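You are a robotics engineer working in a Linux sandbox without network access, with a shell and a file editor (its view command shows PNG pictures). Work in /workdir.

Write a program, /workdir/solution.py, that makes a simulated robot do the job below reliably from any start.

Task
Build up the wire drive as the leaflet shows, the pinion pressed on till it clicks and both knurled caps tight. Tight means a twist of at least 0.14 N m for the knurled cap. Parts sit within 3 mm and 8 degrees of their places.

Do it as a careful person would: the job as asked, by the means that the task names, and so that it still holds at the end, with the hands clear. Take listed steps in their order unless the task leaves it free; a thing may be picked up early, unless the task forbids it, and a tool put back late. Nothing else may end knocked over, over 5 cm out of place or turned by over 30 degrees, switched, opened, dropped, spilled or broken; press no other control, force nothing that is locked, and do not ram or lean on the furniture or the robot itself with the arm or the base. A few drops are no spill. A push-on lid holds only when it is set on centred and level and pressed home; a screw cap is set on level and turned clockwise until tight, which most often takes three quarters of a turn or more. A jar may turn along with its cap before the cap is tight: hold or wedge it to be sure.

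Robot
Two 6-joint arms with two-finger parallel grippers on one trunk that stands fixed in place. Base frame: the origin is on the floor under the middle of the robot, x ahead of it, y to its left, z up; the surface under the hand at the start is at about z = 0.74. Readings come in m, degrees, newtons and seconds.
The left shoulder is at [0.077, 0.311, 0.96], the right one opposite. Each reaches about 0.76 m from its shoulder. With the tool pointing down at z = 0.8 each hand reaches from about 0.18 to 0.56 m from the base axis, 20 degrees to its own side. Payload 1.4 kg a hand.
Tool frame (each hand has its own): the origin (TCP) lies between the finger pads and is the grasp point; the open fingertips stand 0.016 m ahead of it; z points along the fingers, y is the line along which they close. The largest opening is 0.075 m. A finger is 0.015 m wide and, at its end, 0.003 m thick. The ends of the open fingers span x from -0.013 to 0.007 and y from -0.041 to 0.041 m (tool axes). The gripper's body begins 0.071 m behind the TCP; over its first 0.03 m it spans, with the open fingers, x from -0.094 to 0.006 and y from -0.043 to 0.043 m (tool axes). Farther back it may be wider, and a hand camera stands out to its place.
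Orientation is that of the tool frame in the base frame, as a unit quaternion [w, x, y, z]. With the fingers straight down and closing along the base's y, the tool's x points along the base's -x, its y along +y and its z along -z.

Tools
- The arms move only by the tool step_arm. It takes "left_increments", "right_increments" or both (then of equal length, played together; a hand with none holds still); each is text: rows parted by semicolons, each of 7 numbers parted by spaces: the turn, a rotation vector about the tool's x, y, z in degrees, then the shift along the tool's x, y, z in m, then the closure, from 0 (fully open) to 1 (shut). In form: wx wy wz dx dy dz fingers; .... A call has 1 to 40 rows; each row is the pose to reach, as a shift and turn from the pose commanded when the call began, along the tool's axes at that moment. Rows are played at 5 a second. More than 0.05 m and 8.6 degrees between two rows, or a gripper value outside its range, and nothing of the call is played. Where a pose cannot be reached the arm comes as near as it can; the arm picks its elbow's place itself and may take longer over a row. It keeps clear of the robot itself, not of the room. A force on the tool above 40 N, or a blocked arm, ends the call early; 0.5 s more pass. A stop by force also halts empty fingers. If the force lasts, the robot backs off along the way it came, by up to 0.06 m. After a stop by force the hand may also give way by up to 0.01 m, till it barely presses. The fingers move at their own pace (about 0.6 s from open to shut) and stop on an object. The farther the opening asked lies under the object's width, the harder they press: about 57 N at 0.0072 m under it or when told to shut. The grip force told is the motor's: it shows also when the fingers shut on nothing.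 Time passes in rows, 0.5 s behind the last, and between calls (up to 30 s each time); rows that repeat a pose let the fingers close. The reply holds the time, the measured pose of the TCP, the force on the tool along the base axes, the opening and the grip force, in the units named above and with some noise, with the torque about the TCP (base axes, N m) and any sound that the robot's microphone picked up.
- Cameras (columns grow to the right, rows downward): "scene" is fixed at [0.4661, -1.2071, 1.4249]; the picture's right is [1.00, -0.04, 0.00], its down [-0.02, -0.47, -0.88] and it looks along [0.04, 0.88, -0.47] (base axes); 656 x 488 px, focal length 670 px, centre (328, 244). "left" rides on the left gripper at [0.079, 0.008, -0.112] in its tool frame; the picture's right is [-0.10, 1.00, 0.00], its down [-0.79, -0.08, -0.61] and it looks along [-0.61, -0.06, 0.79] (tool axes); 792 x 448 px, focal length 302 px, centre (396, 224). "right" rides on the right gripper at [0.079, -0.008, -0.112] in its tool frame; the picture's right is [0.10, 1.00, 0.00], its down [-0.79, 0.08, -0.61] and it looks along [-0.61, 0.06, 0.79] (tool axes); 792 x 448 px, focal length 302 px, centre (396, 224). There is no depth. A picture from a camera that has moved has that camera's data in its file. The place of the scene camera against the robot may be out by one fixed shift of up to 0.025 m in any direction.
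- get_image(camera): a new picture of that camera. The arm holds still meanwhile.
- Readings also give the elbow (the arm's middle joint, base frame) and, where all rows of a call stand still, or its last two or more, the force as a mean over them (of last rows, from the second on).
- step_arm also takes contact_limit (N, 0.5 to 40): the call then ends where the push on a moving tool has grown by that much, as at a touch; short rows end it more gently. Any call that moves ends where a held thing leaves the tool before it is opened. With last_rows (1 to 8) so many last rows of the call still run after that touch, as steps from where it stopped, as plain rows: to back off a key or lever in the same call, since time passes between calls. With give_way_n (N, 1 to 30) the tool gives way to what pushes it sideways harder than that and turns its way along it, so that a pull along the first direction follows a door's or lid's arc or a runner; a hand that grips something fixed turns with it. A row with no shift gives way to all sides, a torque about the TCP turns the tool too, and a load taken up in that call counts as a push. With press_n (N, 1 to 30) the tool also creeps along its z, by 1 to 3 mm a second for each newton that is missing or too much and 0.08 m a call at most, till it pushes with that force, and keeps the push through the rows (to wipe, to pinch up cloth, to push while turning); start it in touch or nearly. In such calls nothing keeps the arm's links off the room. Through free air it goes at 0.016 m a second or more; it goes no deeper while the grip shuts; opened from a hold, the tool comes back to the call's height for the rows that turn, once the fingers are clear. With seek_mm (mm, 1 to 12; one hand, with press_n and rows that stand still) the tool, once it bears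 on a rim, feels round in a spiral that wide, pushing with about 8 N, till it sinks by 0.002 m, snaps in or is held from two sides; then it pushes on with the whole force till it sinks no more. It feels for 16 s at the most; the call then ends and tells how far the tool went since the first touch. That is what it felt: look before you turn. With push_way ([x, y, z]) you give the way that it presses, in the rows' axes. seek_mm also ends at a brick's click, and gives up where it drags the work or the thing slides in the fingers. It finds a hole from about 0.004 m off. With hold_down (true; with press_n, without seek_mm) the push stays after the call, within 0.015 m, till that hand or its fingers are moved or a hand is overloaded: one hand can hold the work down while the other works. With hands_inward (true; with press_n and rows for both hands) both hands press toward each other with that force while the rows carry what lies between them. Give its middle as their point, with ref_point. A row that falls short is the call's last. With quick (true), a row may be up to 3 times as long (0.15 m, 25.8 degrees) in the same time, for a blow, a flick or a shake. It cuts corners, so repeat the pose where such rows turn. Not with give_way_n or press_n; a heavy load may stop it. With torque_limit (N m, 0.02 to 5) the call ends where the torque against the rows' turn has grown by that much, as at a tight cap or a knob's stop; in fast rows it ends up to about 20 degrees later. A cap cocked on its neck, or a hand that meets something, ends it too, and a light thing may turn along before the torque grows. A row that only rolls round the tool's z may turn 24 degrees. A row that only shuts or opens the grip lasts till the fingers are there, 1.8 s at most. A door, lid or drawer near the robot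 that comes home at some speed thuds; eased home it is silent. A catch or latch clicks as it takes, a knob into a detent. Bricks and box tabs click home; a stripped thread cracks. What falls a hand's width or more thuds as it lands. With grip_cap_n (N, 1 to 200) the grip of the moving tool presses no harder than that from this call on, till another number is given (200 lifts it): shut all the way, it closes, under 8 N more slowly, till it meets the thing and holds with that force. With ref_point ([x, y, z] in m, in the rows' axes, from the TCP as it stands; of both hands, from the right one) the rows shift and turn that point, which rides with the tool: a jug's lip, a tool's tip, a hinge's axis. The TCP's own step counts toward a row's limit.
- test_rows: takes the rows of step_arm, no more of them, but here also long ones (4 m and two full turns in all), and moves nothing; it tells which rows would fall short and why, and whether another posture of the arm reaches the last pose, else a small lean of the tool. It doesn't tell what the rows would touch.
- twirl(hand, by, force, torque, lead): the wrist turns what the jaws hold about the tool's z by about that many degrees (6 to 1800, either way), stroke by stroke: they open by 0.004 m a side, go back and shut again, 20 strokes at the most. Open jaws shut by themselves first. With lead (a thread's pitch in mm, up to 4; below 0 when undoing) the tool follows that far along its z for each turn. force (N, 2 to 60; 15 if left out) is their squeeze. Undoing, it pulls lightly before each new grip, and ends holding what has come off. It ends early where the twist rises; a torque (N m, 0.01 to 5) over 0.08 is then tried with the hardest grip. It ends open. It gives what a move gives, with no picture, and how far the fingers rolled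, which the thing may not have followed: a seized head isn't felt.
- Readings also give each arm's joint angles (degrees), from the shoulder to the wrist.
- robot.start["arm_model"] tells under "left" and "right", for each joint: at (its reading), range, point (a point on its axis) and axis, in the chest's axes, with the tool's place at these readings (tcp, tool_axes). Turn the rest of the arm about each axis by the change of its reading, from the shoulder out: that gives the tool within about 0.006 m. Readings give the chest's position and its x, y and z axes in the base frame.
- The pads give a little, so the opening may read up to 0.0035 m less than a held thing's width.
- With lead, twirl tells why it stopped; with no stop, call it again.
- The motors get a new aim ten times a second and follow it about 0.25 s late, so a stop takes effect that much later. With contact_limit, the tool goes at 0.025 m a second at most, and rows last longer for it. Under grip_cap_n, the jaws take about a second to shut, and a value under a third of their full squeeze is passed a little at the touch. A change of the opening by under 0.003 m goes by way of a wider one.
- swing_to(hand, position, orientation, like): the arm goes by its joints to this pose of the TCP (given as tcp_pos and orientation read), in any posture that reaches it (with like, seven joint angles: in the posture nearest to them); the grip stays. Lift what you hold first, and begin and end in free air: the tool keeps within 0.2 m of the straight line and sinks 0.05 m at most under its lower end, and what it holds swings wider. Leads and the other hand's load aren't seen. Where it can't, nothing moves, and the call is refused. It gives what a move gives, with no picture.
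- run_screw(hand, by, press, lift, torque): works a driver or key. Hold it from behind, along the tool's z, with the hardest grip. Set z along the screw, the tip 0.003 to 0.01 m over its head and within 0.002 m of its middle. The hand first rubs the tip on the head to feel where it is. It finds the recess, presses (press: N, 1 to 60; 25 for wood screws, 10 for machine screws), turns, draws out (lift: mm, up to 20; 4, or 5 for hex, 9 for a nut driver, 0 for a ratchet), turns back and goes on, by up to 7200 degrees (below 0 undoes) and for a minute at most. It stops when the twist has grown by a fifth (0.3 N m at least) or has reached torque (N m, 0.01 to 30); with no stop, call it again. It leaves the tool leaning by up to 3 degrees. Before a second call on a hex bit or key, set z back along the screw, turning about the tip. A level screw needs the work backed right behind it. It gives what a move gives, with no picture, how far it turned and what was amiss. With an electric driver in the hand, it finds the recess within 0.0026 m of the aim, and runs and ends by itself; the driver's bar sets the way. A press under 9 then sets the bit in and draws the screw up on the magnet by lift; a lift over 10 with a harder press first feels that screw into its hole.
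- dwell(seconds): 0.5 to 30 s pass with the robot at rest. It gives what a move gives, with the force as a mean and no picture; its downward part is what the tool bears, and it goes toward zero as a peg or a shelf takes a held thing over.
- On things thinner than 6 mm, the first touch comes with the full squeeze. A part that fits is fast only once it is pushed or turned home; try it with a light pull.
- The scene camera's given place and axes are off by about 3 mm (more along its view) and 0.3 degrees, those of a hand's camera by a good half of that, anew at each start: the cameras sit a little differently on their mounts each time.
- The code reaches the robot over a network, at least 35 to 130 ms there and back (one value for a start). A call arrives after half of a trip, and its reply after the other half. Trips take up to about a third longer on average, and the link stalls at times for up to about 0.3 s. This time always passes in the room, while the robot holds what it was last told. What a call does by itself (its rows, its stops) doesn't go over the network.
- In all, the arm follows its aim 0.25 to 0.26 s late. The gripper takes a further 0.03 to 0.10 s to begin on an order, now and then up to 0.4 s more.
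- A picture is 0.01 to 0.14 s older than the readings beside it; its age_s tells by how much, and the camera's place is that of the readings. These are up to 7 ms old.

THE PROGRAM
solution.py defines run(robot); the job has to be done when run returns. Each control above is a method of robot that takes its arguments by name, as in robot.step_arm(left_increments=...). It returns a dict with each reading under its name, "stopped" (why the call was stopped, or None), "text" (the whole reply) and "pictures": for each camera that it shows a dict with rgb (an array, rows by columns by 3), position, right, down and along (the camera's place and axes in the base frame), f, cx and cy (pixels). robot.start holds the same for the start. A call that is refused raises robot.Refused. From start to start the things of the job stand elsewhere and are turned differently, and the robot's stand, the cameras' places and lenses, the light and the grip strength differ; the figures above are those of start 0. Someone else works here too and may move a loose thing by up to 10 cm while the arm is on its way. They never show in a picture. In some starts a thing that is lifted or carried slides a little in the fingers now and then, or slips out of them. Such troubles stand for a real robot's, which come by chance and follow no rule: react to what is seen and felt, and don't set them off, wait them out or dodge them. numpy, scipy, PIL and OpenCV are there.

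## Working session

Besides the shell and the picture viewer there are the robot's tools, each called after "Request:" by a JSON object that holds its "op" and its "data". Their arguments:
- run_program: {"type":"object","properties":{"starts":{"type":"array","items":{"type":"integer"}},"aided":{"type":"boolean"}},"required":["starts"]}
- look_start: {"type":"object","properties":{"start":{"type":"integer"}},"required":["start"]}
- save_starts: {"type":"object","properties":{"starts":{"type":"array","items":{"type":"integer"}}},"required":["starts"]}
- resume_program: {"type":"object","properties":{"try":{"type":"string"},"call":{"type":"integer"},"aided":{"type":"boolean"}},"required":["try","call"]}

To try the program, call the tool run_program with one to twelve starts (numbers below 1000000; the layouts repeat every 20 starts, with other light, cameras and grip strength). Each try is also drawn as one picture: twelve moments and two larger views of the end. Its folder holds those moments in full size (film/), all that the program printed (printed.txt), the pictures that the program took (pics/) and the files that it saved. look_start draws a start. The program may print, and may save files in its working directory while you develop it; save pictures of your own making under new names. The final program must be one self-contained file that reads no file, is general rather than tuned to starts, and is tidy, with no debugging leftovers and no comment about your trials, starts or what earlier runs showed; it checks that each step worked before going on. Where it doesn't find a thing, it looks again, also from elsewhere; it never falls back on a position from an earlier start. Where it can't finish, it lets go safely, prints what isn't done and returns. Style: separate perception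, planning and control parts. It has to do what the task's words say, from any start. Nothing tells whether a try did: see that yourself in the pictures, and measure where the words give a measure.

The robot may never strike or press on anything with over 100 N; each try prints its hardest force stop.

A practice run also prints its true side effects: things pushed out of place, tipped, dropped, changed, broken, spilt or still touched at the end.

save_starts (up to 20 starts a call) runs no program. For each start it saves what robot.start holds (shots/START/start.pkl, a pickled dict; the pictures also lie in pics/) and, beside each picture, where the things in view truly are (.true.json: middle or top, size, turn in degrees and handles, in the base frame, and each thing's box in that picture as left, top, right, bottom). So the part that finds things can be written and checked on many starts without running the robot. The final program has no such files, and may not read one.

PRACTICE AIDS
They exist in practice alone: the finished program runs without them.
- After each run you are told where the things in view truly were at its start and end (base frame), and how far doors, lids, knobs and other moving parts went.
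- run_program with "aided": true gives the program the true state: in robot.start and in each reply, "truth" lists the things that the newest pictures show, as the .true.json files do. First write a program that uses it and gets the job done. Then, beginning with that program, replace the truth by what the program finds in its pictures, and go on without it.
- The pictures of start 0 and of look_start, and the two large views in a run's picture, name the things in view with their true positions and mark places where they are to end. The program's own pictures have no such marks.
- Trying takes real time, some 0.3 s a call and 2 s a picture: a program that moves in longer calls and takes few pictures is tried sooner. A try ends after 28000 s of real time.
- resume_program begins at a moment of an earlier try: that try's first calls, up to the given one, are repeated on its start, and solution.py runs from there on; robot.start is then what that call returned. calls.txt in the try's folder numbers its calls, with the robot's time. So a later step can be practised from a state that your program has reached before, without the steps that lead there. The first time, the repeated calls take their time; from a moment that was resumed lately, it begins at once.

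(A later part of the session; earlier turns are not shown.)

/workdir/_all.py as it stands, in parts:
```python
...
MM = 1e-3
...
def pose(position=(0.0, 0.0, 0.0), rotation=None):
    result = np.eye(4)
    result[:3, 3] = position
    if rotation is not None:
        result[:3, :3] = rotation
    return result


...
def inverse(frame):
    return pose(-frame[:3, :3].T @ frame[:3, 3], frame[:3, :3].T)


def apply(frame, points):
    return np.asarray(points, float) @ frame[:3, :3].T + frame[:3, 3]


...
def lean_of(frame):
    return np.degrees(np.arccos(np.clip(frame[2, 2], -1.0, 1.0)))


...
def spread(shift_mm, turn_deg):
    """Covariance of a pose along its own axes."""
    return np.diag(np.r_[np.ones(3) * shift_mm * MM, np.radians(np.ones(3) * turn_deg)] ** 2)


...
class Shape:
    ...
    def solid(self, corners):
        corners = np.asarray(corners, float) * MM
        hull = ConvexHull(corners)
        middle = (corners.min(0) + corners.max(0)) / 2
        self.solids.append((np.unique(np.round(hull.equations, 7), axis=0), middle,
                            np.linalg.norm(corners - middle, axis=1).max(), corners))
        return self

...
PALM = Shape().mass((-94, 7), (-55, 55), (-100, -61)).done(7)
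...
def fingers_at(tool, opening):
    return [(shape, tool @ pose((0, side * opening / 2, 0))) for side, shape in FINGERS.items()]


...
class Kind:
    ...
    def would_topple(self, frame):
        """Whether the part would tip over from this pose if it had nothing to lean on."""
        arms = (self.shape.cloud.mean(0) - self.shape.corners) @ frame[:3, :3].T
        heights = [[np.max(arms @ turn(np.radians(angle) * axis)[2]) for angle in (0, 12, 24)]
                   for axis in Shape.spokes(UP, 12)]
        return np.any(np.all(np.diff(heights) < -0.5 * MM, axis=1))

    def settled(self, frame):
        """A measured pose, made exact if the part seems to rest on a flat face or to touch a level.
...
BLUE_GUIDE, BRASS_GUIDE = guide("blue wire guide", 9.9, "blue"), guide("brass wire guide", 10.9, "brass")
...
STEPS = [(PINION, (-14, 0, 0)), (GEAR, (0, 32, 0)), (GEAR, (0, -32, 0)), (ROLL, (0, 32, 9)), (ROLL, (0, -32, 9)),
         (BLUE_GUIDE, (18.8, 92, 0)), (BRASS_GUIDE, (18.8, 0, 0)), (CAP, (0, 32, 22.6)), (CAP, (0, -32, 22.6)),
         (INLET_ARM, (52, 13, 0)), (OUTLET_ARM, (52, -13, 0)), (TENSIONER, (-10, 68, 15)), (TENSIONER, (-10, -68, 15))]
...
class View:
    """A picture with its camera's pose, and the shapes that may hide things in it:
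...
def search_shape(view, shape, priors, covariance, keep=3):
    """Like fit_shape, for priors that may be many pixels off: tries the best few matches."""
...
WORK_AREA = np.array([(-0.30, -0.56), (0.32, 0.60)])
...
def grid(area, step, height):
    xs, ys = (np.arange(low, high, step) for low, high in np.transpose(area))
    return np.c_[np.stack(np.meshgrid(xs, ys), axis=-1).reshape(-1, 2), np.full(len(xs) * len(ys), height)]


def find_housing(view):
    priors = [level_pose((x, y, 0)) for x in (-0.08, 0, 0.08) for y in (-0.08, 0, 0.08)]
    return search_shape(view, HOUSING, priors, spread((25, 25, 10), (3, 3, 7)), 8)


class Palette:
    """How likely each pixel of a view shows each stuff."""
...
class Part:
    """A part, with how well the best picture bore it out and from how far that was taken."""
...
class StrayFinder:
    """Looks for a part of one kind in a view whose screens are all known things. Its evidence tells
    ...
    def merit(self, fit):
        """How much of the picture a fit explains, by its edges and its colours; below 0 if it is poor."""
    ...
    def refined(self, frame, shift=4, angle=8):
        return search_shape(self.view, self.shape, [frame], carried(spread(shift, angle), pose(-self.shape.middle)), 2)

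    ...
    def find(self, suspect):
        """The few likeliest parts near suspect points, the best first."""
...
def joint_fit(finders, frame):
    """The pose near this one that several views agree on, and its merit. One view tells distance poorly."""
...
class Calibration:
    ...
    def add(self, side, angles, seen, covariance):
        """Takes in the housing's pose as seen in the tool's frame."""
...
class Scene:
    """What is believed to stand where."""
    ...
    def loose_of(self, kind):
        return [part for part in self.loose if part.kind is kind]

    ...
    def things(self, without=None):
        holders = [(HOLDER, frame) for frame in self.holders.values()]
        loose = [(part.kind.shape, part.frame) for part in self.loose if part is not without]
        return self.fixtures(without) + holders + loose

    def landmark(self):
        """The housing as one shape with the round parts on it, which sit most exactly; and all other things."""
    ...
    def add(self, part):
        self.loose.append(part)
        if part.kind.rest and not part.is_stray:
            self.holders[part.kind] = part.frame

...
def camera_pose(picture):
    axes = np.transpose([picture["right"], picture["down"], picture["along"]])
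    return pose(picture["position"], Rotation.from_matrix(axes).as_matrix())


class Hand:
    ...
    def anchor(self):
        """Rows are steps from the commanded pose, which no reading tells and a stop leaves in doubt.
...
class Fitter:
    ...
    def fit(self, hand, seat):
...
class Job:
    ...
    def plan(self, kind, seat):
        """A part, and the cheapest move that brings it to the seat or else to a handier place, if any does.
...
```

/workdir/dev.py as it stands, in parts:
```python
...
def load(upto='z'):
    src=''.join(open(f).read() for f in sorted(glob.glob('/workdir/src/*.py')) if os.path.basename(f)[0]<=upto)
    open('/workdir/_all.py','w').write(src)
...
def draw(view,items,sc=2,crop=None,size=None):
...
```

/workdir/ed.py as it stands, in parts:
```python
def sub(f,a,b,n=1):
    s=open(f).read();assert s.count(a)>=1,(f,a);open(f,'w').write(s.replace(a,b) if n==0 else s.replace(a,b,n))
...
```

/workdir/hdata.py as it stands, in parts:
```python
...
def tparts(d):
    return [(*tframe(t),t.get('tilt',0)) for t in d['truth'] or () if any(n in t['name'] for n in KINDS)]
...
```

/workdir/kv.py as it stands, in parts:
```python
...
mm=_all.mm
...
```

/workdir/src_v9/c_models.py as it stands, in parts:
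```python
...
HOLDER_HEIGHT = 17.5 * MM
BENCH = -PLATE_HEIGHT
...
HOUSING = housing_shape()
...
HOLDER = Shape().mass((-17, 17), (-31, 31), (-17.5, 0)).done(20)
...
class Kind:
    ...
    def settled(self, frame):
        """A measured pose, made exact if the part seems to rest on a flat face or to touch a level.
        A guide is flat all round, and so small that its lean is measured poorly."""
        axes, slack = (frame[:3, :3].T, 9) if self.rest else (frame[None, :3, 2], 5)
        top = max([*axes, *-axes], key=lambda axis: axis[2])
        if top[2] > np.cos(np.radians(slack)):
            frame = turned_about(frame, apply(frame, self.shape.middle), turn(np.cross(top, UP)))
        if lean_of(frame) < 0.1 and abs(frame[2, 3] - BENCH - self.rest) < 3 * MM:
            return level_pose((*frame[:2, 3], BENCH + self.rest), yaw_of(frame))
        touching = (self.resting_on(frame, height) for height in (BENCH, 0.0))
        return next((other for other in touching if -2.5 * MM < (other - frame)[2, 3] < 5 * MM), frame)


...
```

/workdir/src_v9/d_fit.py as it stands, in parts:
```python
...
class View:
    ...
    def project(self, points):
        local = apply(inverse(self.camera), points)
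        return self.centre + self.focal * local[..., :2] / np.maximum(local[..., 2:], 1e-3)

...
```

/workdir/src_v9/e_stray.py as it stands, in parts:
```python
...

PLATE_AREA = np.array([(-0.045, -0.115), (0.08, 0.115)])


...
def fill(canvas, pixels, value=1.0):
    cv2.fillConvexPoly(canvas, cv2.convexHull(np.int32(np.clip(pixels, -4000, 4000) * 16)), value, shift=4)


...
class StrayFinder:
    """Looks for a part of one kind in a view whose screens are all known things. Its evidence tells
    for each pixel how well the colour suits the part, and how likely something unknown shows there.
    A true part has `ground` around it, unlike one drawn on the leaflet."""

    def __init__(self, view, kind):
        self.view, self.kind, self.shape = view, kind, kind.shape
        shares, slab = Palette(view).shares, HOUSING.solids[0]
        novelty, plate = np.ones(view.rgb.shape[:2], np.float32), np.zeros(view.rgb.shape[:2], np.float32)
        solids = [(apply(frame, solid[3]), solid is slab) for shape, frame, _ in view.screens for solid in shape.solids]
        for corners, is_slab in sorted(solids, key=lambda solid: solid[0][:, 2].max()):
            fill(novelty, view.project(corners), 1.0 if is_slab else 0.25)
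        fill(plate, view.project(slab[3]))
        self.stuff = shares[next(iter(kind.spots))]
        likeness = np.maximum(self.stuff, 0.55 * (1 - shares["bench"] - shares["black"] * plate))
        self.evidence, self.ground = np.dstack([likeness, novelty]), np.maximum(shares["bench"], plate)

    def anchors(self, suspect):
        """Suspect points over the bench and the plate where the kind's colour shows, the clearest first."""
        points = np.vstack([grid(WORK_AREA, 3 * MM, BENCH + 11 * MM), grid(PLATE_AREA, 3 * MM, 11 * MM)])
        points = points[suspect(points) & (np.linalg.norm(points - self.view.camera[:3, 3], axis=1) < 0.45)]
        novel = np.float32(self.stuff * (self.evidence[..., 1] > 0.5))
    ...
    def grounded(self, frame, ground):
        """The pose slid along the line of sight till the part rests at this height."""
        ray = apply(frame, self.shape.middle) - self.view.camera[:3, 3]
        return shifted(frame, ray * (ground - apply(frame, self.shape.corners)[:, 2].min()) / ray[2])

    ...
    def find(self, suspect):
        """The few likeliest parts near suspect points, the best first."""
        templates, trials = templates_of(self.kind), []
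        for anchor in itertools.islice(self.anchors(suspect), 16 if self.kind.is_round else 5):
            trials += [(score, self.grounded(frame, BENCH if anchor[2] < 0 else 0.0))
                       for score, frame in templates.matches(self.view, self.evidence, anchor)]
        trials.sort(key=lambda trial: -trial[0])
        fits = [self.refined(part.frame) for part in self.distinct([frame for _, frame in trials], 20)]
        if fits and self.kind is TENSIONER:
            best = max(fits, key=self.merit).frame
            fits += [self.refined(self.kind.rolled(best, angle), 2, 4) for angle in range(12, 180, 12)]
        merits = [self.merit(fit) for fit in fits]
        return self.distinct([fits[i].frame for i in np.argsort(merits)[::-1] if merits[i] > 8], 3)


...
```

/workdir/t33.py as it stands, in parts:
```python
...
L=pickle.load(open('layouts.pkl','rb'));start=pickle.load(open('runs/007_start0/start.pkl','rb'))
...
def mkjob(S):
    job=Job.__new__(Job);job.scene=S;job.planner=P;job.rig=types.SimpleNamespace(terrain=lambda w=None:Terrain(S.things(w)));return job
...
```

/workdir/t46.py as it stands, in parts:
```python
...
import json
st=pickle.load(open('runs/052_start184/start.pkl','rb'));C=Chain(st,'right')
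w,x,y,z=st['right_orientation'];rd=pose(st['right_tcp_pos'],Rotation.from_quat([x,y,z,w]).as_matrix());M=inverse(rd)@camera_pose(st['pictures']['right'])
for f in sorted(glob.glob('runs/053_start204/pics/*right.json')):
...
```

```bash
cd /workdir && grep -H "EXAMINE tensioner" runs/*/log.txt | sed 's/ call.*//; s/runs\///; s/\/log.txt:EXAMINE tensioner//' | grep lean | awk '{print}' | cut -c1-200; cat drops.py | head -30; cat exp_drop.py
```

```text
036_start15 [  37.3 -170.   -53.6] 3 [187, 115, 195, 123, 195, 152] [  37.9 -170.3  -54.6] lean 2.6 TRUE [ 0.1  0.3 -0.4] tilt 2
037_start42 [  68.7 -193.3  -57.4] 3 [209, 208, 209, 83, 209, 208] [  69.4 -194.1  -57.1] lean 74.3 TRUE [-0.4  0.1  0.1] tilt 75
038_start44 [131.4 -58.1 -58.3] 1 [19, 17] [132.4 -60.7 -55. ] lean 76.1 TRUE [ 3.6  3.7 -2. ] tilt 105
038_start44 [135.4 -58.6 -56. ] 1 [24, 21] [135.5 -57.7 -57. ] lean 76.7 TRUE [ 0.5  0.7 -0. ] tilt 105
038_start44 [ 185.5 -196.   -48.4] 2 [6, 6] [ 191.3 -199.3  -49.3] lean 42.5 TRUE [-55.3 142.3  -7.7] tilt 105
038_start44 [134.2 -58.7 -55.9] 1 [23, 20] [133.1 -59.5 -55.7] lean 77.4 TRUE [ 2.9  2.5 -1.3] tilt 105
038_start44 [137.3 -57.8 -57.1] 1 [21, 16] [131.1 -60.2 -55.4] lean 76.2 TRUE [ 4.9  3.2 -1.6] tilt 105
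038_start44 [116.6 -91.  -40.3] 3 [21, 10, 9, -2] [134.5 -58.  -56.7] lean 76.0 TRUE [ 1.5  1.  -0.3] tilt 105
038_start44 [ 176.4 -129.1  -40.3] 2 [26, 23] [133.3 -57.8 -58. ] lean 74.8 TRUE [2.7 0.8 1. ] tilt 105
038_start44 [133.5 -59.2 -55.4] 1 [21, 17] [133.3 -58.1 -56.8] lean 71.2 TRUE [ 2.7  1.1 -0.2] tilt 105
038_start44 [132.8 -60.8 -55.7] 1 [18, 19] [135.  -57.5 -56.6] lean 86.5 TRUE [ 1.   0.5 -0.4] tilt 105
038_start44 [135.7 -58.8 -56.5] 1 [22, 20] [132.8 -58.5 -56.5] lean 77.0 TRUE [ 3.2  1.5 -0.5] tilt 105
038_start44 [137.4 -57.5 -57.6] 1 [25, 23] [134.7 -57.6 -56.6] lean 88.1 TRUE [ 1.3  0.6 -0.4] tilt 105
038_start45 [ 56.7 213.3 -46.1] 3 [132, 128, 131, 80, 128, 45] [ 65.7 224.5 -58.8] lean 75.5 TRUE [-0.7 -0.5  1.8] tilt 75
038_start45 [-65.1 257.6 -53.3] 3 [171, 107, 170, 92, 170, 171] [-63.5 256.7 -54.6] lean 74.9 TRUE [ 0.5 -0.7 -2.4] tilt 75
038_start45 [-50.5 186.4 -48.1] 3 [149, 144, 149, 105, 150, 88] [-57.1 224.3 -56.5] lean 0.8 TRUE [ 0.1 -1.3 -0.5] tilt 0
038_start46 [  17.9 -199.   -58.1] 3 [144, 144, 146, 145, 138, 142] [  17.2 -198.8  -57.2] lean 83.5 TRUE [-0.2 -1.2 -0.8] tilt 90
038_start46 [-101.8 -141.9  -58.3] 3 [170, 161, 170, 122, 170, 90] [-102.2 -141.8  -58. ] lean 73.8 TRUE [ 0.2 -0.2  1. ] tilt 75
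038_start46 [-104.7 -132.6  -57. ] 3 [142, 140, 141, 69, 141, 135] [-104.8 -132.7  -57. ] lean 1.6 TRUE [ 0.8  0.7 -0. ] tilt 0
038_start46 [  31.1 -149.3  -57.4] 3 [155, 152, 155, 97, 155, 102] [  31.1 -149.4  -57.1] lean 74.9 TRUE [ 0.9 -0.6  0.1] tilt 75
038_start46 [-106.5  -72.3  -56.2] 3 [158, 154, 157, 64, 157, 64] [-106.1  -72.1  -56.8] lean 1.2 TRUE [ 0.1  0.1 -0.2] tilt 0
038_start47 [ 106.5 -171.3  -45.4] 3 [121, 96, 116, 78, 121, 71] [ 113.5 -180.6  -56.4] lean 73.1 TRUE [ 1.5 -0.4 -0.6] tilt 75
038_start47 [-118.2 -325.7  -55.2] 3 [174, 173, 172, 173, 173, 114] [-118.1 -325.5  -53.7] lean 88.7 TRUE [ 0.1  0.5 -4.3] tilt 90
038_start47 [-115.7 -134.3  -54.8] 3 [120, 62, 126, 118, 126, 62] [-115.8 -134.6  -57.2] lean 0.9 TRUE [ 0.8 -0.4  0.2] tilt 180
038_start47 [-136.2  -52.4  -53.9] 3 [215, 206, 215, 140, 214, 213] [-135.9  -53.7  -56.5] lean 75.0 TRUE [ 0.9 -0.3 -0.5] tilt 105
038_start47 [-106.3  -12.9  -57.2] 3 [160, 150, 160, 69, 160, 158] [-106.6  -13.5  -56.2] lean 0.8 TRUE [ 0.6  0.5 -0.8] tilt 180
039_start44 [  77.1 -162.3  -37. ] 3 [80, 57, 84, 51] [ 135.2 -170.9  -58.2] lean 75.8 TRUE [-0.2 -0.1  1.2] tilt 105
039_start44 [ 130.2 -175.9  -57.6] 3 [91, 65, 87, 92, 83, 51] [ 135.2 -175.6  -60.8] lean 75.6 TRUE [-5.2 -0.4  3.8] tilt 105
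039_start44 [-122.6 -264.9  -55.4] 3 [142, 89, 147, 92, 100, 89] [-122.5 -263.9  -56. ] lean 73.2 TRUE [ 1.5 -0.1 -1. ] tilt 105
039_start44 [-122.7 -265.4  -56.4] 3 [141, 99, 139, 57, 107, 139] [-122.4 -264.8  -56.2] lean 73.2 TRUE [ 1.4 -0.2 -0.8] tilt 105
039_start44 [-123.5 -271.5  -55.3] 3 [163, 95, 163, 98, 163, 37] [-123.2 -271.3  -54.4] lean 75.1 TRUE [ 1.2  0.3 -2.6] tilt 105
039_start44 [ -98.5 -239.2  -40.3] 3 [159, 77, 158, 153, 160, 159] [ -98.4 -239.2  -39.9] lean 18.2 TRUE [ 1.4  0.2 -3.1] tilt 162
039_start44 [  91.1 -178.1  -57.9] 3 [154, 78, -61, -69, 155, 154] [  89.6 -177.6  -58.4] lean 75.4 TRUE [ 0.4 -0.4  1.4] tilt 105
039_start44 [  81.5 -265.5  -57.9] 3 [163, 161, 163, 127, 163, 162] [  81.1 -265.5  -58.1] lean 0.7 TRUE [-1.1  0.5  1.1] tilt 180
039_start49 [-122.8 -260.6  -53.7] 3 [46, 42, 50] [-122.4 -259.6  -55.6] lean 8.0 TRUE [ 1.4 -0.4 -1.4] tilt 0
039_start49 [-120.1 -137.2  -56.9] 3 [95, 49, 97, 92, 94, 95] [-120.4 -137.8  -57.7] lean 2.0 TRUE [ 0.4 -0.2  0.7] tilt 0
039_start49 [142.9 -27.6 -40. ] 2 [15, 12] [142.  -25.  -36.7] lean 78.9 TRUE [ 13.   63.  -20.3] tilt 75
039_start49 [145.5 -28.5 -41.1] 2 [14, -11] [145.8 -18.8 -39.9] lean 72.9 TRUE [  9.2  56.8 -17.1] tilt 75
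042_start114 [  80.7 -290.   -57.6] 3 [159, 125, 160, 159, 160, 83] [  81.7 -289.8  -61.4] lean 76.7 
042_start114 [ -55.9 -352.3  -51.8] 3 [238, 216, 238, 142, 238, 143] [ -54.5 -352.   -56. ] lean 0.3 
043_start130 [  45.  -233.3  -59.3] 3 [184, 92, 182, 87, 184, 168] [  43.2 -233.2  -55.1] lean 73.5 
043_start130 [  82.6 -266.9  -57.9] 3 [192, 73, 192, 36, 191, 145] [  81.3 -265.7  -58.6] lean 0.5 
043_start139 [  21.3 -296.2  -54.7] 3 [142, 33, 143, 32, 143, 142] [  21.5 -294.6  -54.4] lean 1.5 
043_start145 [   8.4 -315.6  -60.8] 3 [145, 146, 145, 52, 145, 143] [   4.7 -313.2  -54.7] lean 16.4 
052_start184 [  21.6 -255.3  -57.9] 3 [172, 76, 171, 76, 171, 166] [  22.4 -254.8  -57. ] lean 74.2 
052_start184 [-104.7  -13.9  -55.5] 3 [172, 66, 173, 164, 173, 66] [-104.4  -13.7  -56.8] lean 1.2 
052_start190 [ 225.2 -100.1  -57.7] 1 [32, 32] [225.6 -99.4 -59.1] lean 0.7 
052_start193 [  80.2 -196.5  -57. ] 3 [190, 97, 191, 92, 190, 99] [  80.3 -195.9  -57.1] lean 0.2 
052_start193 [  39.7 -155.7  -57.8] 3 [6, 25, 190, 122] [  38.8 -155.9  -56.7] lean 0.4 
052_start196 [  52.6 -200.9  -58.3] 3 [236, 238, 235, 150, 236, 142] [  52.4 -201.8  -55.4] lean 105.5 
052_start196 [  81.3 -264.2  -57.5] 3 [224, 219, 224, 99, 224, 103] [  81.4 -264.9  -59.6] lean 0.4 
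from kv import *
import re
def drops(pat='035_*'):
    out=[]
    for f in sorted(glob.glob(f'/workdir/runs/{pat}/log.txt')):
        run=f.split('/')[-2];L=open(f).read().split('\n');prev=[];n=0
        for i,l in enumerate(L):
            if l.startswith('  pic'): n=int(l.split()[1])
            if l.startswith('DROPAT'): first=n+1;pre=n
            if l.startswith('LANDED') and 'unseen' not in l:
                name=l[7:l.index(' from')];kind=KN[name];key={'drive gear':'gear'}.get(name,name)
                src=np.array([float(x) for x in re.findall(r'-?\d+\.?\d*',l.split('from')[1])[:3]])*MM
                before=[np.array(t['centre']) for m in range(max(1,pre-30),pre+1) for t in kload(run,m)['truth'] or () if key in t['name']] if False else None
                ts=[t for m in range(first,n+1) for t in kload(run,m)['truth'] or () if key in t['name']]
                d=kload(run,n);old=[f[:3,3] for nm,f,_ in d['loose'] if nm==name]+[p for k,p in prev if k==name]
                ts=[t for t in ts if all(np.linalg.norm((np.array(t['centre'])-(0.52,-0.05,0.808)-o)[:2])>(0.06 if name=='tensioner' and False else 0.006) for o in old)]
                if name=='tensioner':
                    olds=[apply(f,[0.0445,0,0]) for nm,f,_ in d['loose'] if nm==name]
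                    ts=[t for t in ts if all(np.linalg.norm((np.array(t['centre'])-(0.52,-0.05,0.808)-o)[:2])>0.008 for o in olds)]
                if not ts: continue
                t=ts[-1];at=np.array(t['centre'])-(0.52,-0.05,0.808)
                out.append(dict(run=run,name=name,at=at,tilt=t['tilt'],yaw=t['yaw'],pics=list(range(first,n+1)),others=[p for k,p in prev]));prev.append((name,at))
    return out
if __name__=='__main__':
    KN['junk']=CAP
    D=drops();pickle.dump(D,open('drops.pkl','wb'))
    for i,d in enumerate(D): print(i,d['run'],d['name'],mm(d['at']),d['tilt'],d['pics'])
import random
def truths(kind):
    key={'drive gear':'gear','inlet pressure arm':'inlet','outlet pressure arm':'outlet'}.get(kind.name,kind.name)
    return [t for t in _truth[0] or () if key in t['name']]
def _run(robot):
    job=Job(robot);job.surveyor.survey();rig=job.rig;rnd=random.Random(int(abs(robot.start['left_tcp_pos'][0])*1e6)+len(str(robot.start['truth'])))
    for kind,position in STEPS:
      try:
        seat=pose(np.array(position)*MM)
        if not job.scene.loose_of(kind): continue
        part,move=job.plan(kind,seat)
        if not move: job.scene.fitted.append(part);job.scene.loose.remove(part);continue
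        hand=rig.hands[move.side]
        job.fitter.approach(part,move);job.fitter.pick(part,move)
        src=hand.load_frame[:3,3]
        play=hand.play;k=rnd.randint(5,10)
        def cut(readings,**o):
            hand.play=play
            n=min(k,len(readings)-3);closure=[1]*n+[np.clip(1-(hand.hold.width+8*MM)/FULL_OPENING,0,1)]*3
            path=[hand.command]+readings[:n+3]
            steps=[step_between(hand.command,r) for r in path[1:]]
            rows=";".join(" ".join(f"{v:.5f}" for v in (*np.degrees(s[3:]),*s[:3],c)) for s,c in zip(steps,closure))
            hand.load=None;hand.opening=hand.hold.width+8*MM
            log('DROPAT',kind.name,'row',n,'of',len(readings),mm(apply(inverse(rig.calibration.housing),path[n+1][:3,3])))
            return hand.send(robot.step_arm,path,**{hand.side+'_increments':rows})
        hand.play=cut
        rig.travel(hand,raised(move.target,kind.entry+HOVER)@inverse(hand.held))
        hand.opening=FULL_OPENING
        here=hand.tool
        for lookout in (None,0,1,2):
            if lookout is None: hand.line(raised(hand.tool,25*MM))
            else:
                ts=truths(kind)
                at=min((np.array(t['centre'])-(0.52,-0.05,0.808) for t in ts),key=lambda p:np.linalg.norm((p-here[:3,3])[:2])) if ts else here[:3,3]*(1,1,0)+(0,0,BENCH)
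                cands=[]
                for tries in range(60):
                    R=tool_rotation(rnd.uniform(-70,70),rnd.uniform(-10,25));cam=R@hand.mount[:3,:3]
                    ray=cam@unit((0,rnd.uniform(-0.45,-0.1),1));P=at-ray*(0.17,0.24,0.3)[lookout]-R@hand.mount[:3,3]
                    T=pose(P,R)
                    if rig.planner.postures(hand.side,[T])[1][0]>5 and rig.terrain().clearance(T[None],hand.cloud())[0]>0.012 and P[2]>at[2]+0.05: break
                else: continue
                try: rig.travel(hand,T)
                except Trouble: continue
            job.surveyor.observe(hand)
        ts=truths(kind)
        if ts:
            t=min(ts,key=lambda t:np.linalg.norm((np.array(t['centre'])-(0.52,-0.05,0.808)-here[:3,3])[:2]))
            at=np.array(t['centre'])-(0.52,-0.05,0.808)
            log('LANDED',kind.name,'from',mm(src),'at',mm(at),'yaw',t['yaw'],'tilt',t.get('tilt'),t['foot_top_z'],t['size'],'pic',_n[0])
            r=kind.shape.size/MM*0.6
            dummy=Kind('junk',Shape().mass((-r,r),(-r,r),(-10,15)).done(),{},[],0);job.scene.fitted.append(Part(dummy,pose(at)))
        else: log('LANDED',kind.name,'unseen')
      except Trouble as t:
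        log('TROUBLE',t)
        try: job.free_hand()
        except Trouble: pass
```

```bash
cd /workdir && grep -H "^HOOK" runs/04[0-37]_*/log.txt runs/052*/log.txt | sed 's/ call.*//; s/runs\///; s/\/log.txt:HOOK//' | cut -c1-140; sed -n '/HOOK tensioner/,$p' runs/052_start190/log.txt | grep -vE "^  (pic|housing)" | head -40 | cut -c1-220
```

```text
040_start104 inlet pressure arm right [ 117.4 -116.3  -68. ] [-14.5 -58.2   0. ]
041_start119 pinion left [ 94.6  66.6 -68. ] [-3.  84.9  0. ]
041_start124 inlet pressure arm right [ 117.2 -115.9  -68. ] [-14.5 -58.2   0. ]
041_start125 pinion left [ 90.3  75.9 -68. ] [ 3.  84.9  0. ]
042_start110 feed roll left [ 96.5 131.2 -68. ] [ 6.3 59.7  0. ]
043_start139 pinion left [ 93.9  67.4 -68. ] [-3.  84.9  0. ]
043_start144 inlet pressure arm right [ 117.4 -116.1  -68. ] [-14.5 -58.2   0. ]
043_start145 pinion left [ 90.3  75.8 -68. ] [ 3.  84.9  0. ]
043_start145 pinion left [ 80.6 158.9 -51.9] [ 6.3 59.7  0. ]
047_start177 brass wire guide right [  31.7 -128.3  -57.9] [-84.8  -5.9   0. ]
052_start184 inlet pressure arm right [ 117. -116.  -68.] [-14.5 -58.2   0. ]
052_start190 tensioner right [268.9 -90.7 -68. ] [-33.6 -49.7   0. ]
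052_start190 tensioner right [262.4 -97.2 -68. ] [-33.6 -49.7   0. ]
052_start190 tensioner right [ 257.8 -103.8  -68. ] [-46.  -38.6   0. ]
052_start190 tensioner right [ 240.7 -116.8  -68. ] [  6.3 -59.7   0. ]
052_start190 tensioner right [ 239.9 -118.   -68. ] [  6.3 -59.7   0. ]
052_start190 tensioner right [ 240.8 -118.5  -68. ] [  6.3 -59.7   0. ]
052_start190 tensioner right [ 240.8 -118.9  -68. ] [  6.3 -59.7   0. ]
052_start196 blue wire guide left [101.  102.1 -62. ] [-8.9 84.5  0. ]
HOOK tensioner right [268.9 -90.7 -68. ] [-33.6 -49.7   0. ] call 661 t=1214 cpu=177
    r rows 19  miss [-0.6 -0.7  1.3] F [0.1 0.5 0. ] T [3. 2. 2.] gap 0.0 
    r rows 9  miss [1.  0.7 2.8] F [-5.6 -0.9  0.7] T [ 0. -3.  2.] gap 0.0 
    r rows 33 {'contact_limit': 20} miss [-1.2 -0.1 -4.9] F [ 3.2  0.  -0.8] T [1. 3. 0.] gap 0.0 
    r rows 6  miss [-0.2 -0.5 -3.6] F [ 3.2  0.3 -2.2] T [-4. -7.  5.] gap 0.0 
STEP tensioner right hold 0 180 44 leans 0 0 yaws -169 -100 from [ 239.4 -133.1  -68. ] to [  40. -280.  -68.] cost 39 call 667 t=1242 cpu=179
    r rows 19  miss [ 0.8 -0.6  1.2] F [-1.9 -0.8  0.1] T [ 0. -2.  0.] gap 22.0 
  gone tensioner [ 239.4 -133.1  -68. ] 0.02
  new tensioner 0.40 [267.5 -95.3 -68. ] -171 []
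TROUBLE the part is no longer where it was call 669 t=1248 cpu=179
HOOK tensioner right [262.4 -97.2 -68. ] [-33.6 -49.7   0. ] call 669 t=1248 cpu=191
    r rows 19  miss [-1.4 -0.9 -3.2] F [ 0.5 -0.1  0. ] T [ 2.  3. -4.] gap 0.1 
    r rows 9  miss [ 0.7 -0.5  3.7] F [-4.9 -0.8  0.9] T [4. 2. 7.] gap 0.1 
    r rows 33 {'contact_limit': 20} miss [-1.8 -0.2 -3.9] F [-0.3  0.2 -0.4] T [ 0.  4. -5.] gap 0.1 
    r rows 6  miss [-1.  -0.1 -3.3] F [-1.7 -0.1 -0.4] T [ 3. -5. -3.] gap 0.1 
STEP tensioner right hold 0 180 44 leans 0 0 yaws -170 -100 from [ 232.4 -139.7  -68. ] to [  40. -280.  -68.] cost 32 call 675 t=1276 cpu=192
    r rows 19  miss [-0.3 -0.4  0.5] F [-1.9 -0.2  0.6] T [-3.  2.  3.] gap 22.2 
  gone tensioner [ 232.4 -139.7  -68. ] 0.02
  new tensioner 0.47 [ 257.8 -103.8  -68. ] -172 []
TROUBLE the part is no longer where it was call 677 t=1281 cpu=193
HOOK tensioner right [ 257.8 -103.8  -68. ] [-46.  -38.6   0. ] call 677 t=1281 cpu=204
    r rows 20  miss [-0.8 -0.2  1. ] F [-2.3  0.   0.6] T [-4.  6. -2.] gap 0.0 
    r rows 9  miss [1.  0.6 2.9] F [-4.6 -0.6  0.4] T [ 1. -4.  4.] gap 0.0 
    r rows 33 {'contact_limit': 20} miss [-0.8 -0.5 -4.4] F [ 3.8 -0.4 -1.2] T [-2.  3.  2.] gap 0.0 
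    r rows 6  miss [-1.2  0.1 -2.5] F [ 1.   0.1 -1.6] T [-2. -4. -2.] gap 0.0 
STEP tensioner right hold 0 180 40 leans 0 0 yaws -172 -100 from [ 218.1 -136.9  -68. ] to [  40. -280.  -68.] cost 30 call 683 t=1309 cpu=205
    r rows 20  miss [0.9 0.7 1.5] F [-3.4 -0.9  0.8] T [ 2. -5. -2.] gap 22.0 
  new tensioner 0.64 [ 240.7 -116.8  -68. ] -175 []
  locate 0.52 107 [11.9 17.4 1.5|-0.0 -0.1 -3.8] 
TROUBLE the grip does not suit the part as it lies call 685 t=1315 cpu=206
HOOK tensioner right [ 240.7 -116.8  -68. ] [  6.3 -59.7   0. ] call 685 t=1315 cpu=218
    r rows 20  miss [1.2 0.7 2.5] F [ 1.5 -0.1  0.8] T [2. 1. 2.] gap 0.2 
    r rows 9  miss [-0.4  0.2  0.6] F [-3.6 -0.8  1.3] T [-2.  2. -1.] gap 0.2 
    r rows 33 {'contact_limit': 20} miss [1.2 0.5 0.9] F [ 3.1  1.1 -0.3] T [-2.  4. -3.] gap 0.2 
    r rows 7  miss [ 0.4 -0.5 -2.3] F [ 0.8  0.5 -0.6] T [ 2. -1.  3.] gap 0.2 
STEP tensioner right hold 0 180 50 leans 0 0 yaws -175 -100 from [ 247.  -167.1  -68. ] to [  40. -280.  -68.] cost 41 call 691 t=1345 cpu=221
    r rows 20  miss [-0.8  0.3  0.6] F [-1.2 -0.2  1. ] T [ 2.  3. -2.] gap 21.8 
  gone tensioner [ 247.  -167.1  -68. ] 0.00
TROUBLE the part is no longer where it was call 693 t=1352 cpu=221
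HOOK tensioner right [ 239.9 -118.   -68. ] [  6.3 -59.7   0. ] call 693 t=1352 cpu=232
```

```bash
cd /workdir && cat ed.py && cat > /tmp/e1.py <<'E'
from ed import sub
f='src/e_stray.py'
sub(f,'''PLATE_AREA = np.array([(-0.045, -0.115), (0.08, 0.115)])
''','''# The things that a part may come to lie on, each with the area of its top.
LEDGES = {HOUSING: np.array([(-45, -115), (80, 115)]) * MM, HOLDER: np.array([(-18, -30), (19, 31)]) * MM}
''')
sub(f,'''        shares, slab = Palette(view).shares, HOUSING.solids[0]
        novelty, plate = np.ones(view.rgb.shape[:2], np.float32), np.zeros(view.rgb.shape[:2], np.float32)
        solids = [(apply(frame, solid[3]), solid is slab) for shape, frame, _ in view.screens for solid in shape.solids]
        for corners, is_slab in sorted(solids, key=lambda solid: solid[0][:, 2].max()):
            fill(novelty, view.project(corners), 1.0 if is_slab else 0.25)
        fill(plate, view.project(slab[3]))
        self.stuff = shares[next(iter(kind.spots))]
        likeness = np.maximum(self.stuff, 0.55 * (1 - shares["bench"] - shares["black"] * plate))
        self.evidence, self.ground = np.dstack([likeness, novelty]), np.maximum(shares["bench"], plate)

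    def anchors(self, suspect):
        """Suspect points over the bench and the plate where the kind's colour shows, the clearest first."""
        points = np.vstack([grid(WORK_AREA, 3 * MM, BENCH + 11 * MM), grid(PLATE_AREA, 3 * MM, 11 * MM)])
''','''        self.ledges = [(shape, frame) for shape, frame, _ in view.screens if shape in LEDGES]
        shares = Palette(view).shares
        novelty, tops = np.ones(view.rgb.shape[:2], np.float32), np.zeros(view.rgb.shape[:2], np.float32)
        solids = [(apply(frame, solid[3]), shape in LEDGES and solid is shape.solids[0])
                  for shape, frame, _ in view.screens for solid in shape.solids]
        for corners, is_ledge in sorted(solids, key=lambda solid: solid[0][:, 2].max()):
            fill(novelty, view.project(corners), 1.0 if is_ledge else 0.25)
        for shape, frame in self.ledges:
            fill(tops, view.project(apply(frame, shape.solids[0][3])))
        self.stuff = shares[next(iter(kind.spots))]
        likeness = np.maximum(self.stuff, 0.55 * (1 - shares["bench"] - (shares["black"] + shares["wood"]) * tops))
        self.evidence, self.ground = np.dstack([likeness, novelty]), np.maximum(shares["bench"], tops)

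    def anchors(self, suspect):
        """Suspect points over the bench and the ledges where the kind's colour shows, the clearest first."""
        points = np.vstack([grid(WORK_AREA, 3 * MM, BENCH + self.HEIGHT)]
                           + [apply(frame, grid(LEDGES[shape], 3 * MM, self.HEIGHT)) for shape, frame in self.ledges])
''')
sub(f,'''unlike one drawn on the leaflet."""

''','''unlike one drawn on the leaflet."""

    # About how high the middle of a fallen part lies.
    HEIGHT = 11 * MM

''')
sub(f,"self.grounded(frame, BENCH if anchor[2] < 0 else 0.0)","self.grounded(frame, anchor[2] - self.HEIGHT)")
sub('src/c_models.py',"for height in (BENCH, 0.0))","for height in (BENCH, BENCH + HOLDER_HEIGHT, 0.0))")
E
PYTHONPATH=. python /tmp/e1.py; cat dev2.py | head -20; cat src/d_fit.py | sed -n 1,75p; cat t33.py t40.py
```

```text
def sub(f,a,b,n=1):
    s=open(f).read();assert s.count(a)>=1,(f,a);open(f,'w').write(s.replace(a,b) if n==0 else s.replace(a,b,n))
def between(f,a,b,new):
    s=open(f).read();i=s.index(a);j=s.index(b,i) if b else len(s);open(f,'w').write(s[:i]+new+s[j:])
from dev import *
np.set_printoptions(precision=1,suppress=True,linewidth=200)
KINDS=dict(pinion=PINION,gear=GEAR,roll=ROLL,cap=CAP,blue=BLUE_GUIDE,brass=BRASS_GUIDE,inlet=INLET_ARM,outlet=OUTLET_ARM,tensioner=TENSIONER)
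HTRUE=pose((0.52,-0.05,0.808))
def tframe(t):
    k=[v for n,v in KINDS.items() if n in t['name']][0]
    yaw=0 if k.is_round else t['yaw']+90
    off={INLET_ARM:(0.0122,-0.0292),OUTLET_ARM:(0.0122,0.0292),TENSIONER:(-0.0445,0)}.get(k,(0,0))
    half={PINION:10.3,GEAR:11,ROLL:6,CAP:8.3,BLUE_GUIDE:8.7,BRASS_GUIDE:8.7,INLET_ARM:16.3,OUTLET_ARM:16.3,TENSIONER:11}[k]
    return k,inverse(HTRUE)@level_pose(t['centre'],yaw)@pose((*off,-half*MM))
def tparts(truth): return [Part(*tframe(t)) for t in truth or () if any(n in t['name'] for n in KINDS)]
# ----------------------------------------------------------------------------
# Perception: fitting a shape's edges to pictures
# ----------------------------------------------------------------------------

FAINT_EDGE, STRONG_EDGE = 2.0, 9.0
WIDEST_SEARCH = 60


class View:
    """A picture with its camera's pose, and the shapes that may hide things in it:
    each given with its pose and a margin."""

    RIM = 2 * WIDEST_SEARCH

    def __init__(self, picture, camera, screens=()):
        self.rgb = np.asarray(picture["rgb"])
        self.image = cv2.GaussianBlur(self.rgb.astype(np.float32), (0, 0), 0.6)
        self.focal = picture["f"]
        self.centre = np.array([picture["cx"], picture["cy"]]) - 0.5
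        self.camera, self.screens, self.edge_maps = camera, list(screens), {}

    def behind(self, shape, frame):
        """The same view with one more screen."""
        view = copy.copy(self)
        view.screens = self.screens + [(shape, frame, 1.2 * MM)]
        return view

    def project(self, points):
        local = apply(inverse(self.camera), points)
        return self.centre + self.focal * local[..., :2] / np.maximum(local[..., 2:], 1e-3)

    def shows(self, points, border=4):
        """Which points lie within the picture and behind none of its screens."""
        pixels = self.project(points)
        seen = np.all((pixels > border) & (pixels < np.array(self.rgb.shape[1::-1]) - 1 - border), axis=1)
        seen &= apply(inverse(self.camera), points)[:, 2] > 0.02
        for shape, frame, margin in self.screens:
            back = inverse(frame)
            seen[seen] = ~shape.hides(apply(back, self.camera[:3, 3]), apply(back, points[seen]), margin)
        return seen

    def shows_well(self, shape, frame):
        points = apply(frame, shape.cloud)
        return np.linalg.norm(points[0] - self.camera[:3, 3]) < 0.36 and self.shows(points, 20).mean() > 0.9

    def colours(self, pixels):
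        grid = np.asarray(pixels, np.float32)
        return cv2.remap(self.image, grid[..., 0], grid[..., 1], cv2.INTER_LINEAR, borderMode=cv2.BORDER_REPLICATE)

    def sample(self, layer, points):
        """What a layer of the picture's size holds at these points; 0 outside it."""
        pixels = np.round(self.project(points)).astype(int)
        inside = np.all((pixels >= 0) & (pixels < layer.shape[::-1]), axis=-1)
        return layer[pixels[..., 1] * inside, pixels[..., 0] * inside] * inside

    def edge_map(self, sector, slack):
        """How strong an edge lies within `slack` pixels, across one of eight directions; with a rim."""
        if not self.edge_maps:
            right, down = (cv2.Sobel(self.image, cv2.CV_32F, *order, scale=0.125) for order in ((1, 0), (0, 1)))
            xx, xy, yy = (cv2.transform(layer, np.ones((1, 3))) for layer in (right * right, right * down, down * down))
            angles = np.arange(8) * np.pi / 8
            slopes = [np.sqrt(np.abs(c * c * xx + 2 * c * s * xy + s * s * yy))
                      for c, s in zip(np.cos(angles).tolist(), np.sin(angles).tolist())]
            for k, crossing in enumerate(slopes):
                edge = np.clip((crossing - 1.5 * slopes[k - 4] - 1.0) / STRONG_EDGE, 0, 1)
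                self.edge_maps[k, 0] = np.pad(edge, self.RIM)
        if (sector, slack) not in self.edge_maps:
            kernel = np.ones((2 * slack + 1, 2 * slack + 1), np.uint8)
            self.edge_maps[sector, slack] = cv2.dilate(self.edge_maps[sector, 0], kernel)
        return self.edge_maps[sector, slack]


class EdgeProbe:
    """The visible edge samples of a shape in one view, and the picture's edges across each."""

from kv import *
import types,random
L=pickle.load(open('layouts.pkl','rb'));start=pickle.load(open('runs/007_start0/start.pkl','rb'))
C=Calibration({s:Chain(start,s) for s in('left','right')});C.housing=HTRUE;P=Planner(C)
def com(kind):
    hs=[ConvexHull(s[3]) for s in kind.shape.solids];w=np.array([h.volume for h in hs])
    return sum(a*s[3].mean(0) for a,s in zip(w,kind.shape.solids))/w.sum()
def settle(kind,frame,ground):
    c=com(kind);V=kind.shape.corners-c;R=frame[:3,:3].copy();u=R[2].copy();u0=u.copy()
    for st in [0.03]*150+[0.01]*30+[0.003]*30+[0.0007]*20:
        cand=unit(np.vstack([u,u+st*Shape.spokes(u,48)]));u=cand[np.argmin((-V@cand.T).max(0)+1e-9*np.arange(49))]
    ax=np.cross(R@u,UP);R=turn(unit(ax)*np.arccos(np.clip(u@u0,-1,1)))@R
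    f=pose(apply(frame,c),R)@pose(-c);return kind.settled(kind.right_way_up(kind.resting_on(f,ground)))
def routes(m,p,S):
    park=inverse(HTRUE)@pose((0.25,0.46*(1 if m.side=='left' else -1),1.0),tool_rotation(20*(1 if m.side=='left' else -1),0));q=lambda T:P.postures(m.side,[T])[0][0]
    a,b=m.source@m.grip.tool,m.target@m.grip.tool;w=m.grip.hold.width;bad=''
    if P.route(m.side,q(park),backed_off(a,0.045),hand_cloud(w+0.01),Terrain(S.things())) is None: bad+=' NOPATH1'
    cl=np.vstack([hand_cloud(w),apply(inverse(m.grip.tool),p.kind.shape.cloud)])
    if P.route(m.side,q(raised(a,p.rise-0.002)),raised(b,(p.kind.entry if m.target[2,3]>-0.01 else 0)+HOVER),cl,Terrain(S.things(p))) is None: bad+=' NOPATH2'
    return bad
def mkjob(S):
    job=Job.__new__(Job);job.scene=S;job.planner=P;job.rig=types.SimpleNamespace(terrain=lambda w=None:Terrain(S.things(w)));return job
def trial(seed,names):
    rnd=np.random.default_rng(seed);n=int(rnd.integers(20));idx=[i for i,(k,_) in enumerate(STEPS) if not names or any(a in k.name for a in names)];i=idx[seed%len(idx)]
    S=Scene();S.loose=tparts(L[n]);S.holders={p.kind:p.frame for p in S.loose if p.kind.rest}
    for p in S.loose: p.frame=p.kind.settled(p.frame)
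    for k,pos in STEPS[:i]:
        ps=S.loose_of(k)
        if ps: S.loose.remove(ps[0])
        S.fitted.append(Part(k,pose(np.array(pos)*MM)))
    kind,pos=STEPS[i];seat=pose(np.array(pos)*MM)
    if not S.loose_of(kind): return
    p=S.loose_of(kind)[0];T=Terrain(S.things(p));src=p.middle
    for _ in range(300):
        at=src+(seat[:3,3]-src)*rnd.uniform(0,1)+rnd.normal(0,0.025,3);ground=0.0 if HOUSING.gap(at[None]*(1,1,0))<=1e-4 else BENCH
        f=settle(kind,pose(at,Rotation.random(random_state=rnd).as_matrix())@pose(-kind.shape.middle),ground)
        if T.clearance(raised(f,1.5*MM)[None],kind.shape.cloud,0)[0]>0: break
    else: return
    p.frame=f;job=mkjob(S);out='%d L%d %s %s lean %.0f:'%(seed,n,kind.name,mm(p.middle).astype(int),lean_of(f));t=time.time();end='ENDLESS'
    S.loose=[q for q in S.loose]
    for it in range(6):
        q,m=job.plan(kind,seat)
        if q is not p: end='ok';break
        if not m:
            h=P.shove(p,Terrain(S.things(p)))
            if not h: end='STUCK';break
            out+=' hook%s sl%.0f'%(mm(h[2]).astype(int)[:2],180-lean_of(h[1]));p.frame=shifted(p.frame,h[2]*0.75);g=0.0 if HOUSING.gap(p.middle[None]*(1,1,0))<=1e-4 else BENCH;p.frame=settle(kind,p.frame,g);continue
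        w=lambda F:180-lean_of(F@m.grip.tool)
        out+=' [%s h%d %d/%d sl %.0f>%.0f c%.0f%s'%(m.side[0],(kind.holds+kind.spare_holds).index(m.grip.hold),m.grip.yaw,m.grip.tilt,w(m.source),w(m.target),m.cost,routes(m,p,S))
        if np.allclose(m.target[:3,3],seat[:3,3]): out+=' seat]';end='ok';break
        p.frame=m.target if lean_of(m.target)<0.1 else settle(kind,m.target,BENCH);out+=' %.0f>%.0f]'%(lean_of(m.target),lean_of(p.frame))
    print(out,end,'%.0fs'%(time.time()-t),flush=True)
if __name__=='__main__':
    for seed in range(int(sys.argv[1]),int(sys.argv[2]),2): trial(seed,sys.argv[3:])
from t33 import *
for n in eval(sys.argv[1]):
    S=Scene();S.loose=tparts(L[n]);S.holders={p.kind:p.frame for p in S.loose if p.kind.rest}
    for p in S.loose: p.frame=p.kind.settled(p.frame)
    job=mkjob(S);out='L%d'%n
    for k,pos in STEPS:
        seat=pose(np.array(pos)*MM)
        if not S.loose_of(k): out+=' | %s missing'%k.name;S.fitted.append(Part(k,seat));continue
        if k.is_round and len(sys.argv)<3: S.loose.remove(S.loose_of(k)[0]);S.fitted.append(Part(k,seat));continue
        p,m=job.plan(k,seat)
        if m:
            r=P.postures(m.side,np.array([raised(m.source,p.rise)@m.grip.tool,raised(k.swung(m.target),k.entry+HOVER)@m.grip.tool]))[1]
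            out+=' | %s %s h%d t%d c%.0f r%.0f/%.0f%s'%(k.name[:4],m.side[0],k.holds.index(m.grip.hold),m.grip.tilt,m.cost,*r,'' if np.allclose(m.target[:3,3],seat[:3,3]) else ' RELAY')
        else: out+=' | %s NONE'%k.name[:4]
        S.loose.remove(p);S.fitted.append(Part(k,seat))
    print(out,flush=True)
```

```bash
cd /workdir && head -12 dev.py; cat > t47.py <<'E'
from t33 import *
import json
run='053_start215'
st=pickle.load(open('runs/052_start184/start.pkl','rb'))
w,x,y,z=st['right_orientation'];rd=pose(st['right_tcp_pos'],Rotation.from_quat([x,y,z,w]).as_matrix());M=inverse(rd)@camera_pose(st['pictures']['right'])
S=Scene();S.loose=tparts(L[15]);S.holders={p.kind:p.frame for p in S.loose if p.kind.rest}
for k,pos in STEPS[:6]: S.loose.remove(S.loose_of(k)[0]);S.fitted.append(Part(k,pose(np.array(pos)*MM)))
S.loose.remove(S.loose_of(BRASS_GUIDE)[0])
F=[];ims=[]
for n in (201,206,209,211,213):
    pic=json.load(open(f'runs/{run}/pics/{n}_right.json'));pic['rgb']=cv2.imread(f'runs/{run}/pics/{n}_right.png')[...,::-1].copy()
    cam=inverse(HTRUE)@camera_pose(pic)
    def view(cam,things): T=cam@inverse(M);return View(pic,cam,[(s,f,1.2*MM) for s,f in fingers_at(T,0.075)+[(PALM,T)]+things])
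    lm,others=S.landmark();fit=find_housing(view(cam,others));fit=search_shape(view(cam,others),lm,[fit.frame],spread(3,1),4);cam=inverse(fit.frame)@cam
    f=StrayFinder(view(cam,S.things()),BRASS_GUIDE);ps=f.find(lambda p:np.ones(len(p),bool));F.append(f)
    print(n,'%.2f'%fit.score,[(mm(p.middle),round(lean_of(p.frame)),round(f.merit(f.refined(p.frame,1,2)))) for p in ps])
near=lambda p:np.linalg.norm(p-(-0.025,-0.212,-0.04),axis=1)<0.045
fs=[F[1],F[2],F[4]]
fits=[joint_fit(fs,g.frame) for f in fs for g in f.find(near)[:2]]
for fr,m in fits: print(round(m),mm(apply(fr,BRASS_GUIDE.shape.middle)),round(lean_of(fr)),BRASS_GUIDE.would_topple(fr),(fr[2,:3]*100).round())
fr=BRASS_GUIDE.settled(max(fits,key=lambda f:f[1])[0]);p=Part(BRASS_GUIDE,fr);S.add(p);print(mm(p.middle),fr[2,:3]*100)
q,m=mkjob(S).plan(BRASS_GUIDE,pose(np.array(STEPS[6][1])*MM));print(m and (m.side,(BRASS_GUIDE.holds+BRASS_GUIDE.spare_holds).index(m.grip.hold),m.cost,lean_of(m.target)))
for f in F:
    im=draw(f.view,[(BRASS_GUIDE.shape,fr)],4);c=f.view.project(p.middle);cx,cy=int((792-c[0])*4),int((448-c[1])*4);ims.append(np.pad(im,((160,160),(160,160),(0,0)))[cy:cy+320,cx:cx+320])
cv2.imwrite('v/a.png',np.hstack(ims)[...,::-1])
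E
export OMP_NUM_THREADS=1 OPENBLAS_NUM_THREADS=1; timeout 500 python t47.py
```

```text
import glob,pickle,sys,os,time
def load(upto='z'):
    src=''.join(open(f).read() for f in sorted(glob.glob('/workdir/src/*.py')) if os.path.basename(f)[0]<=upto)
    open('/workdir/_all.py','w').write(src)
load(os.environ.get('UPTO','z'))
from _all import *
def campose(p):
    return pose(p['position'],Rotation.from_matrix(np.array([p['right'],p['down'],p['along']]).T).as_matrix())
def tcp(r,h):
    q=r[h+'_orientation'];return pose(r[h+'_tcp_pos'],Rotation.from_quat([*q[1:],q[0]]).as_matrix())
def draw(view,items,sc=2,crop=None,size=None):
    im=cv2.resize(view.rgb[:,:,::-1],None,fx=sc,fy=sc,interpolation=cv2.INTER_CUBIC)
201 0.76 [(array([ -15.2, -220.8,  -49.7]), 26, 13), (array([ -22.5, -215.4,  -34.3]), 20, 17), (array([ -25. , -212.4,  -40. ]), 95, 16)]
206 0.79 [(array([ -25.9, -213.5,  -35.5]), 16, 9), (array([ -24.5, -212.2,  -37.1]), 92, 22), (array([ -19.5, -212.1,  -35.5]), 20, 17)]
209 0.79 [(array([ -22.4, -219.5,  -36. ]), 31, 14), (array([ -26.2, -213. ,  -34. ]), 16, 8), (array([ -24. , -215.9,  -34.5]), 164, 9)]
211 0.75 [(array([ -26.6, -212.4,  -38.1]), 96, 16), (array([ -28.8, -215.6,  -34.3]), 15, 14), (array([ -22. , -218.4,  -38.3]), 61, 13)]
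213 0.80 [(array([ -29.9, -217.3,  -34.5]), 4, 21), (array([ -13.5, -216.9,  -54.6]), 54, 17), (array([ -14.9, -207.7,  -52.2]), 29, 6)]
38 [ -25.9 -215.   -42.5] 9 False [-10.  11.  99.]
66 [ -25.8 -212.4  -38.9] 91 False [ -6. 100.  -3.]
29 [ -24.5 -218.9  -41.1] 22 True [ 5. 37. 93.]
31 [ -25.7 -217.6  -42.6] 10 False [12. 13. 98.]
36 [ -25.4 -216.2  -43. ] 5 False [  9.  -1. 100.]
1 [ -16.6 -207.   -54.9] 56 True [-81.  18.  55.]
[ -25.8 -212.4  -39.6] [ -0. 100.  -0.]
('right', 8, np.float64(38.08549303968792), np.float64(0.0))
```

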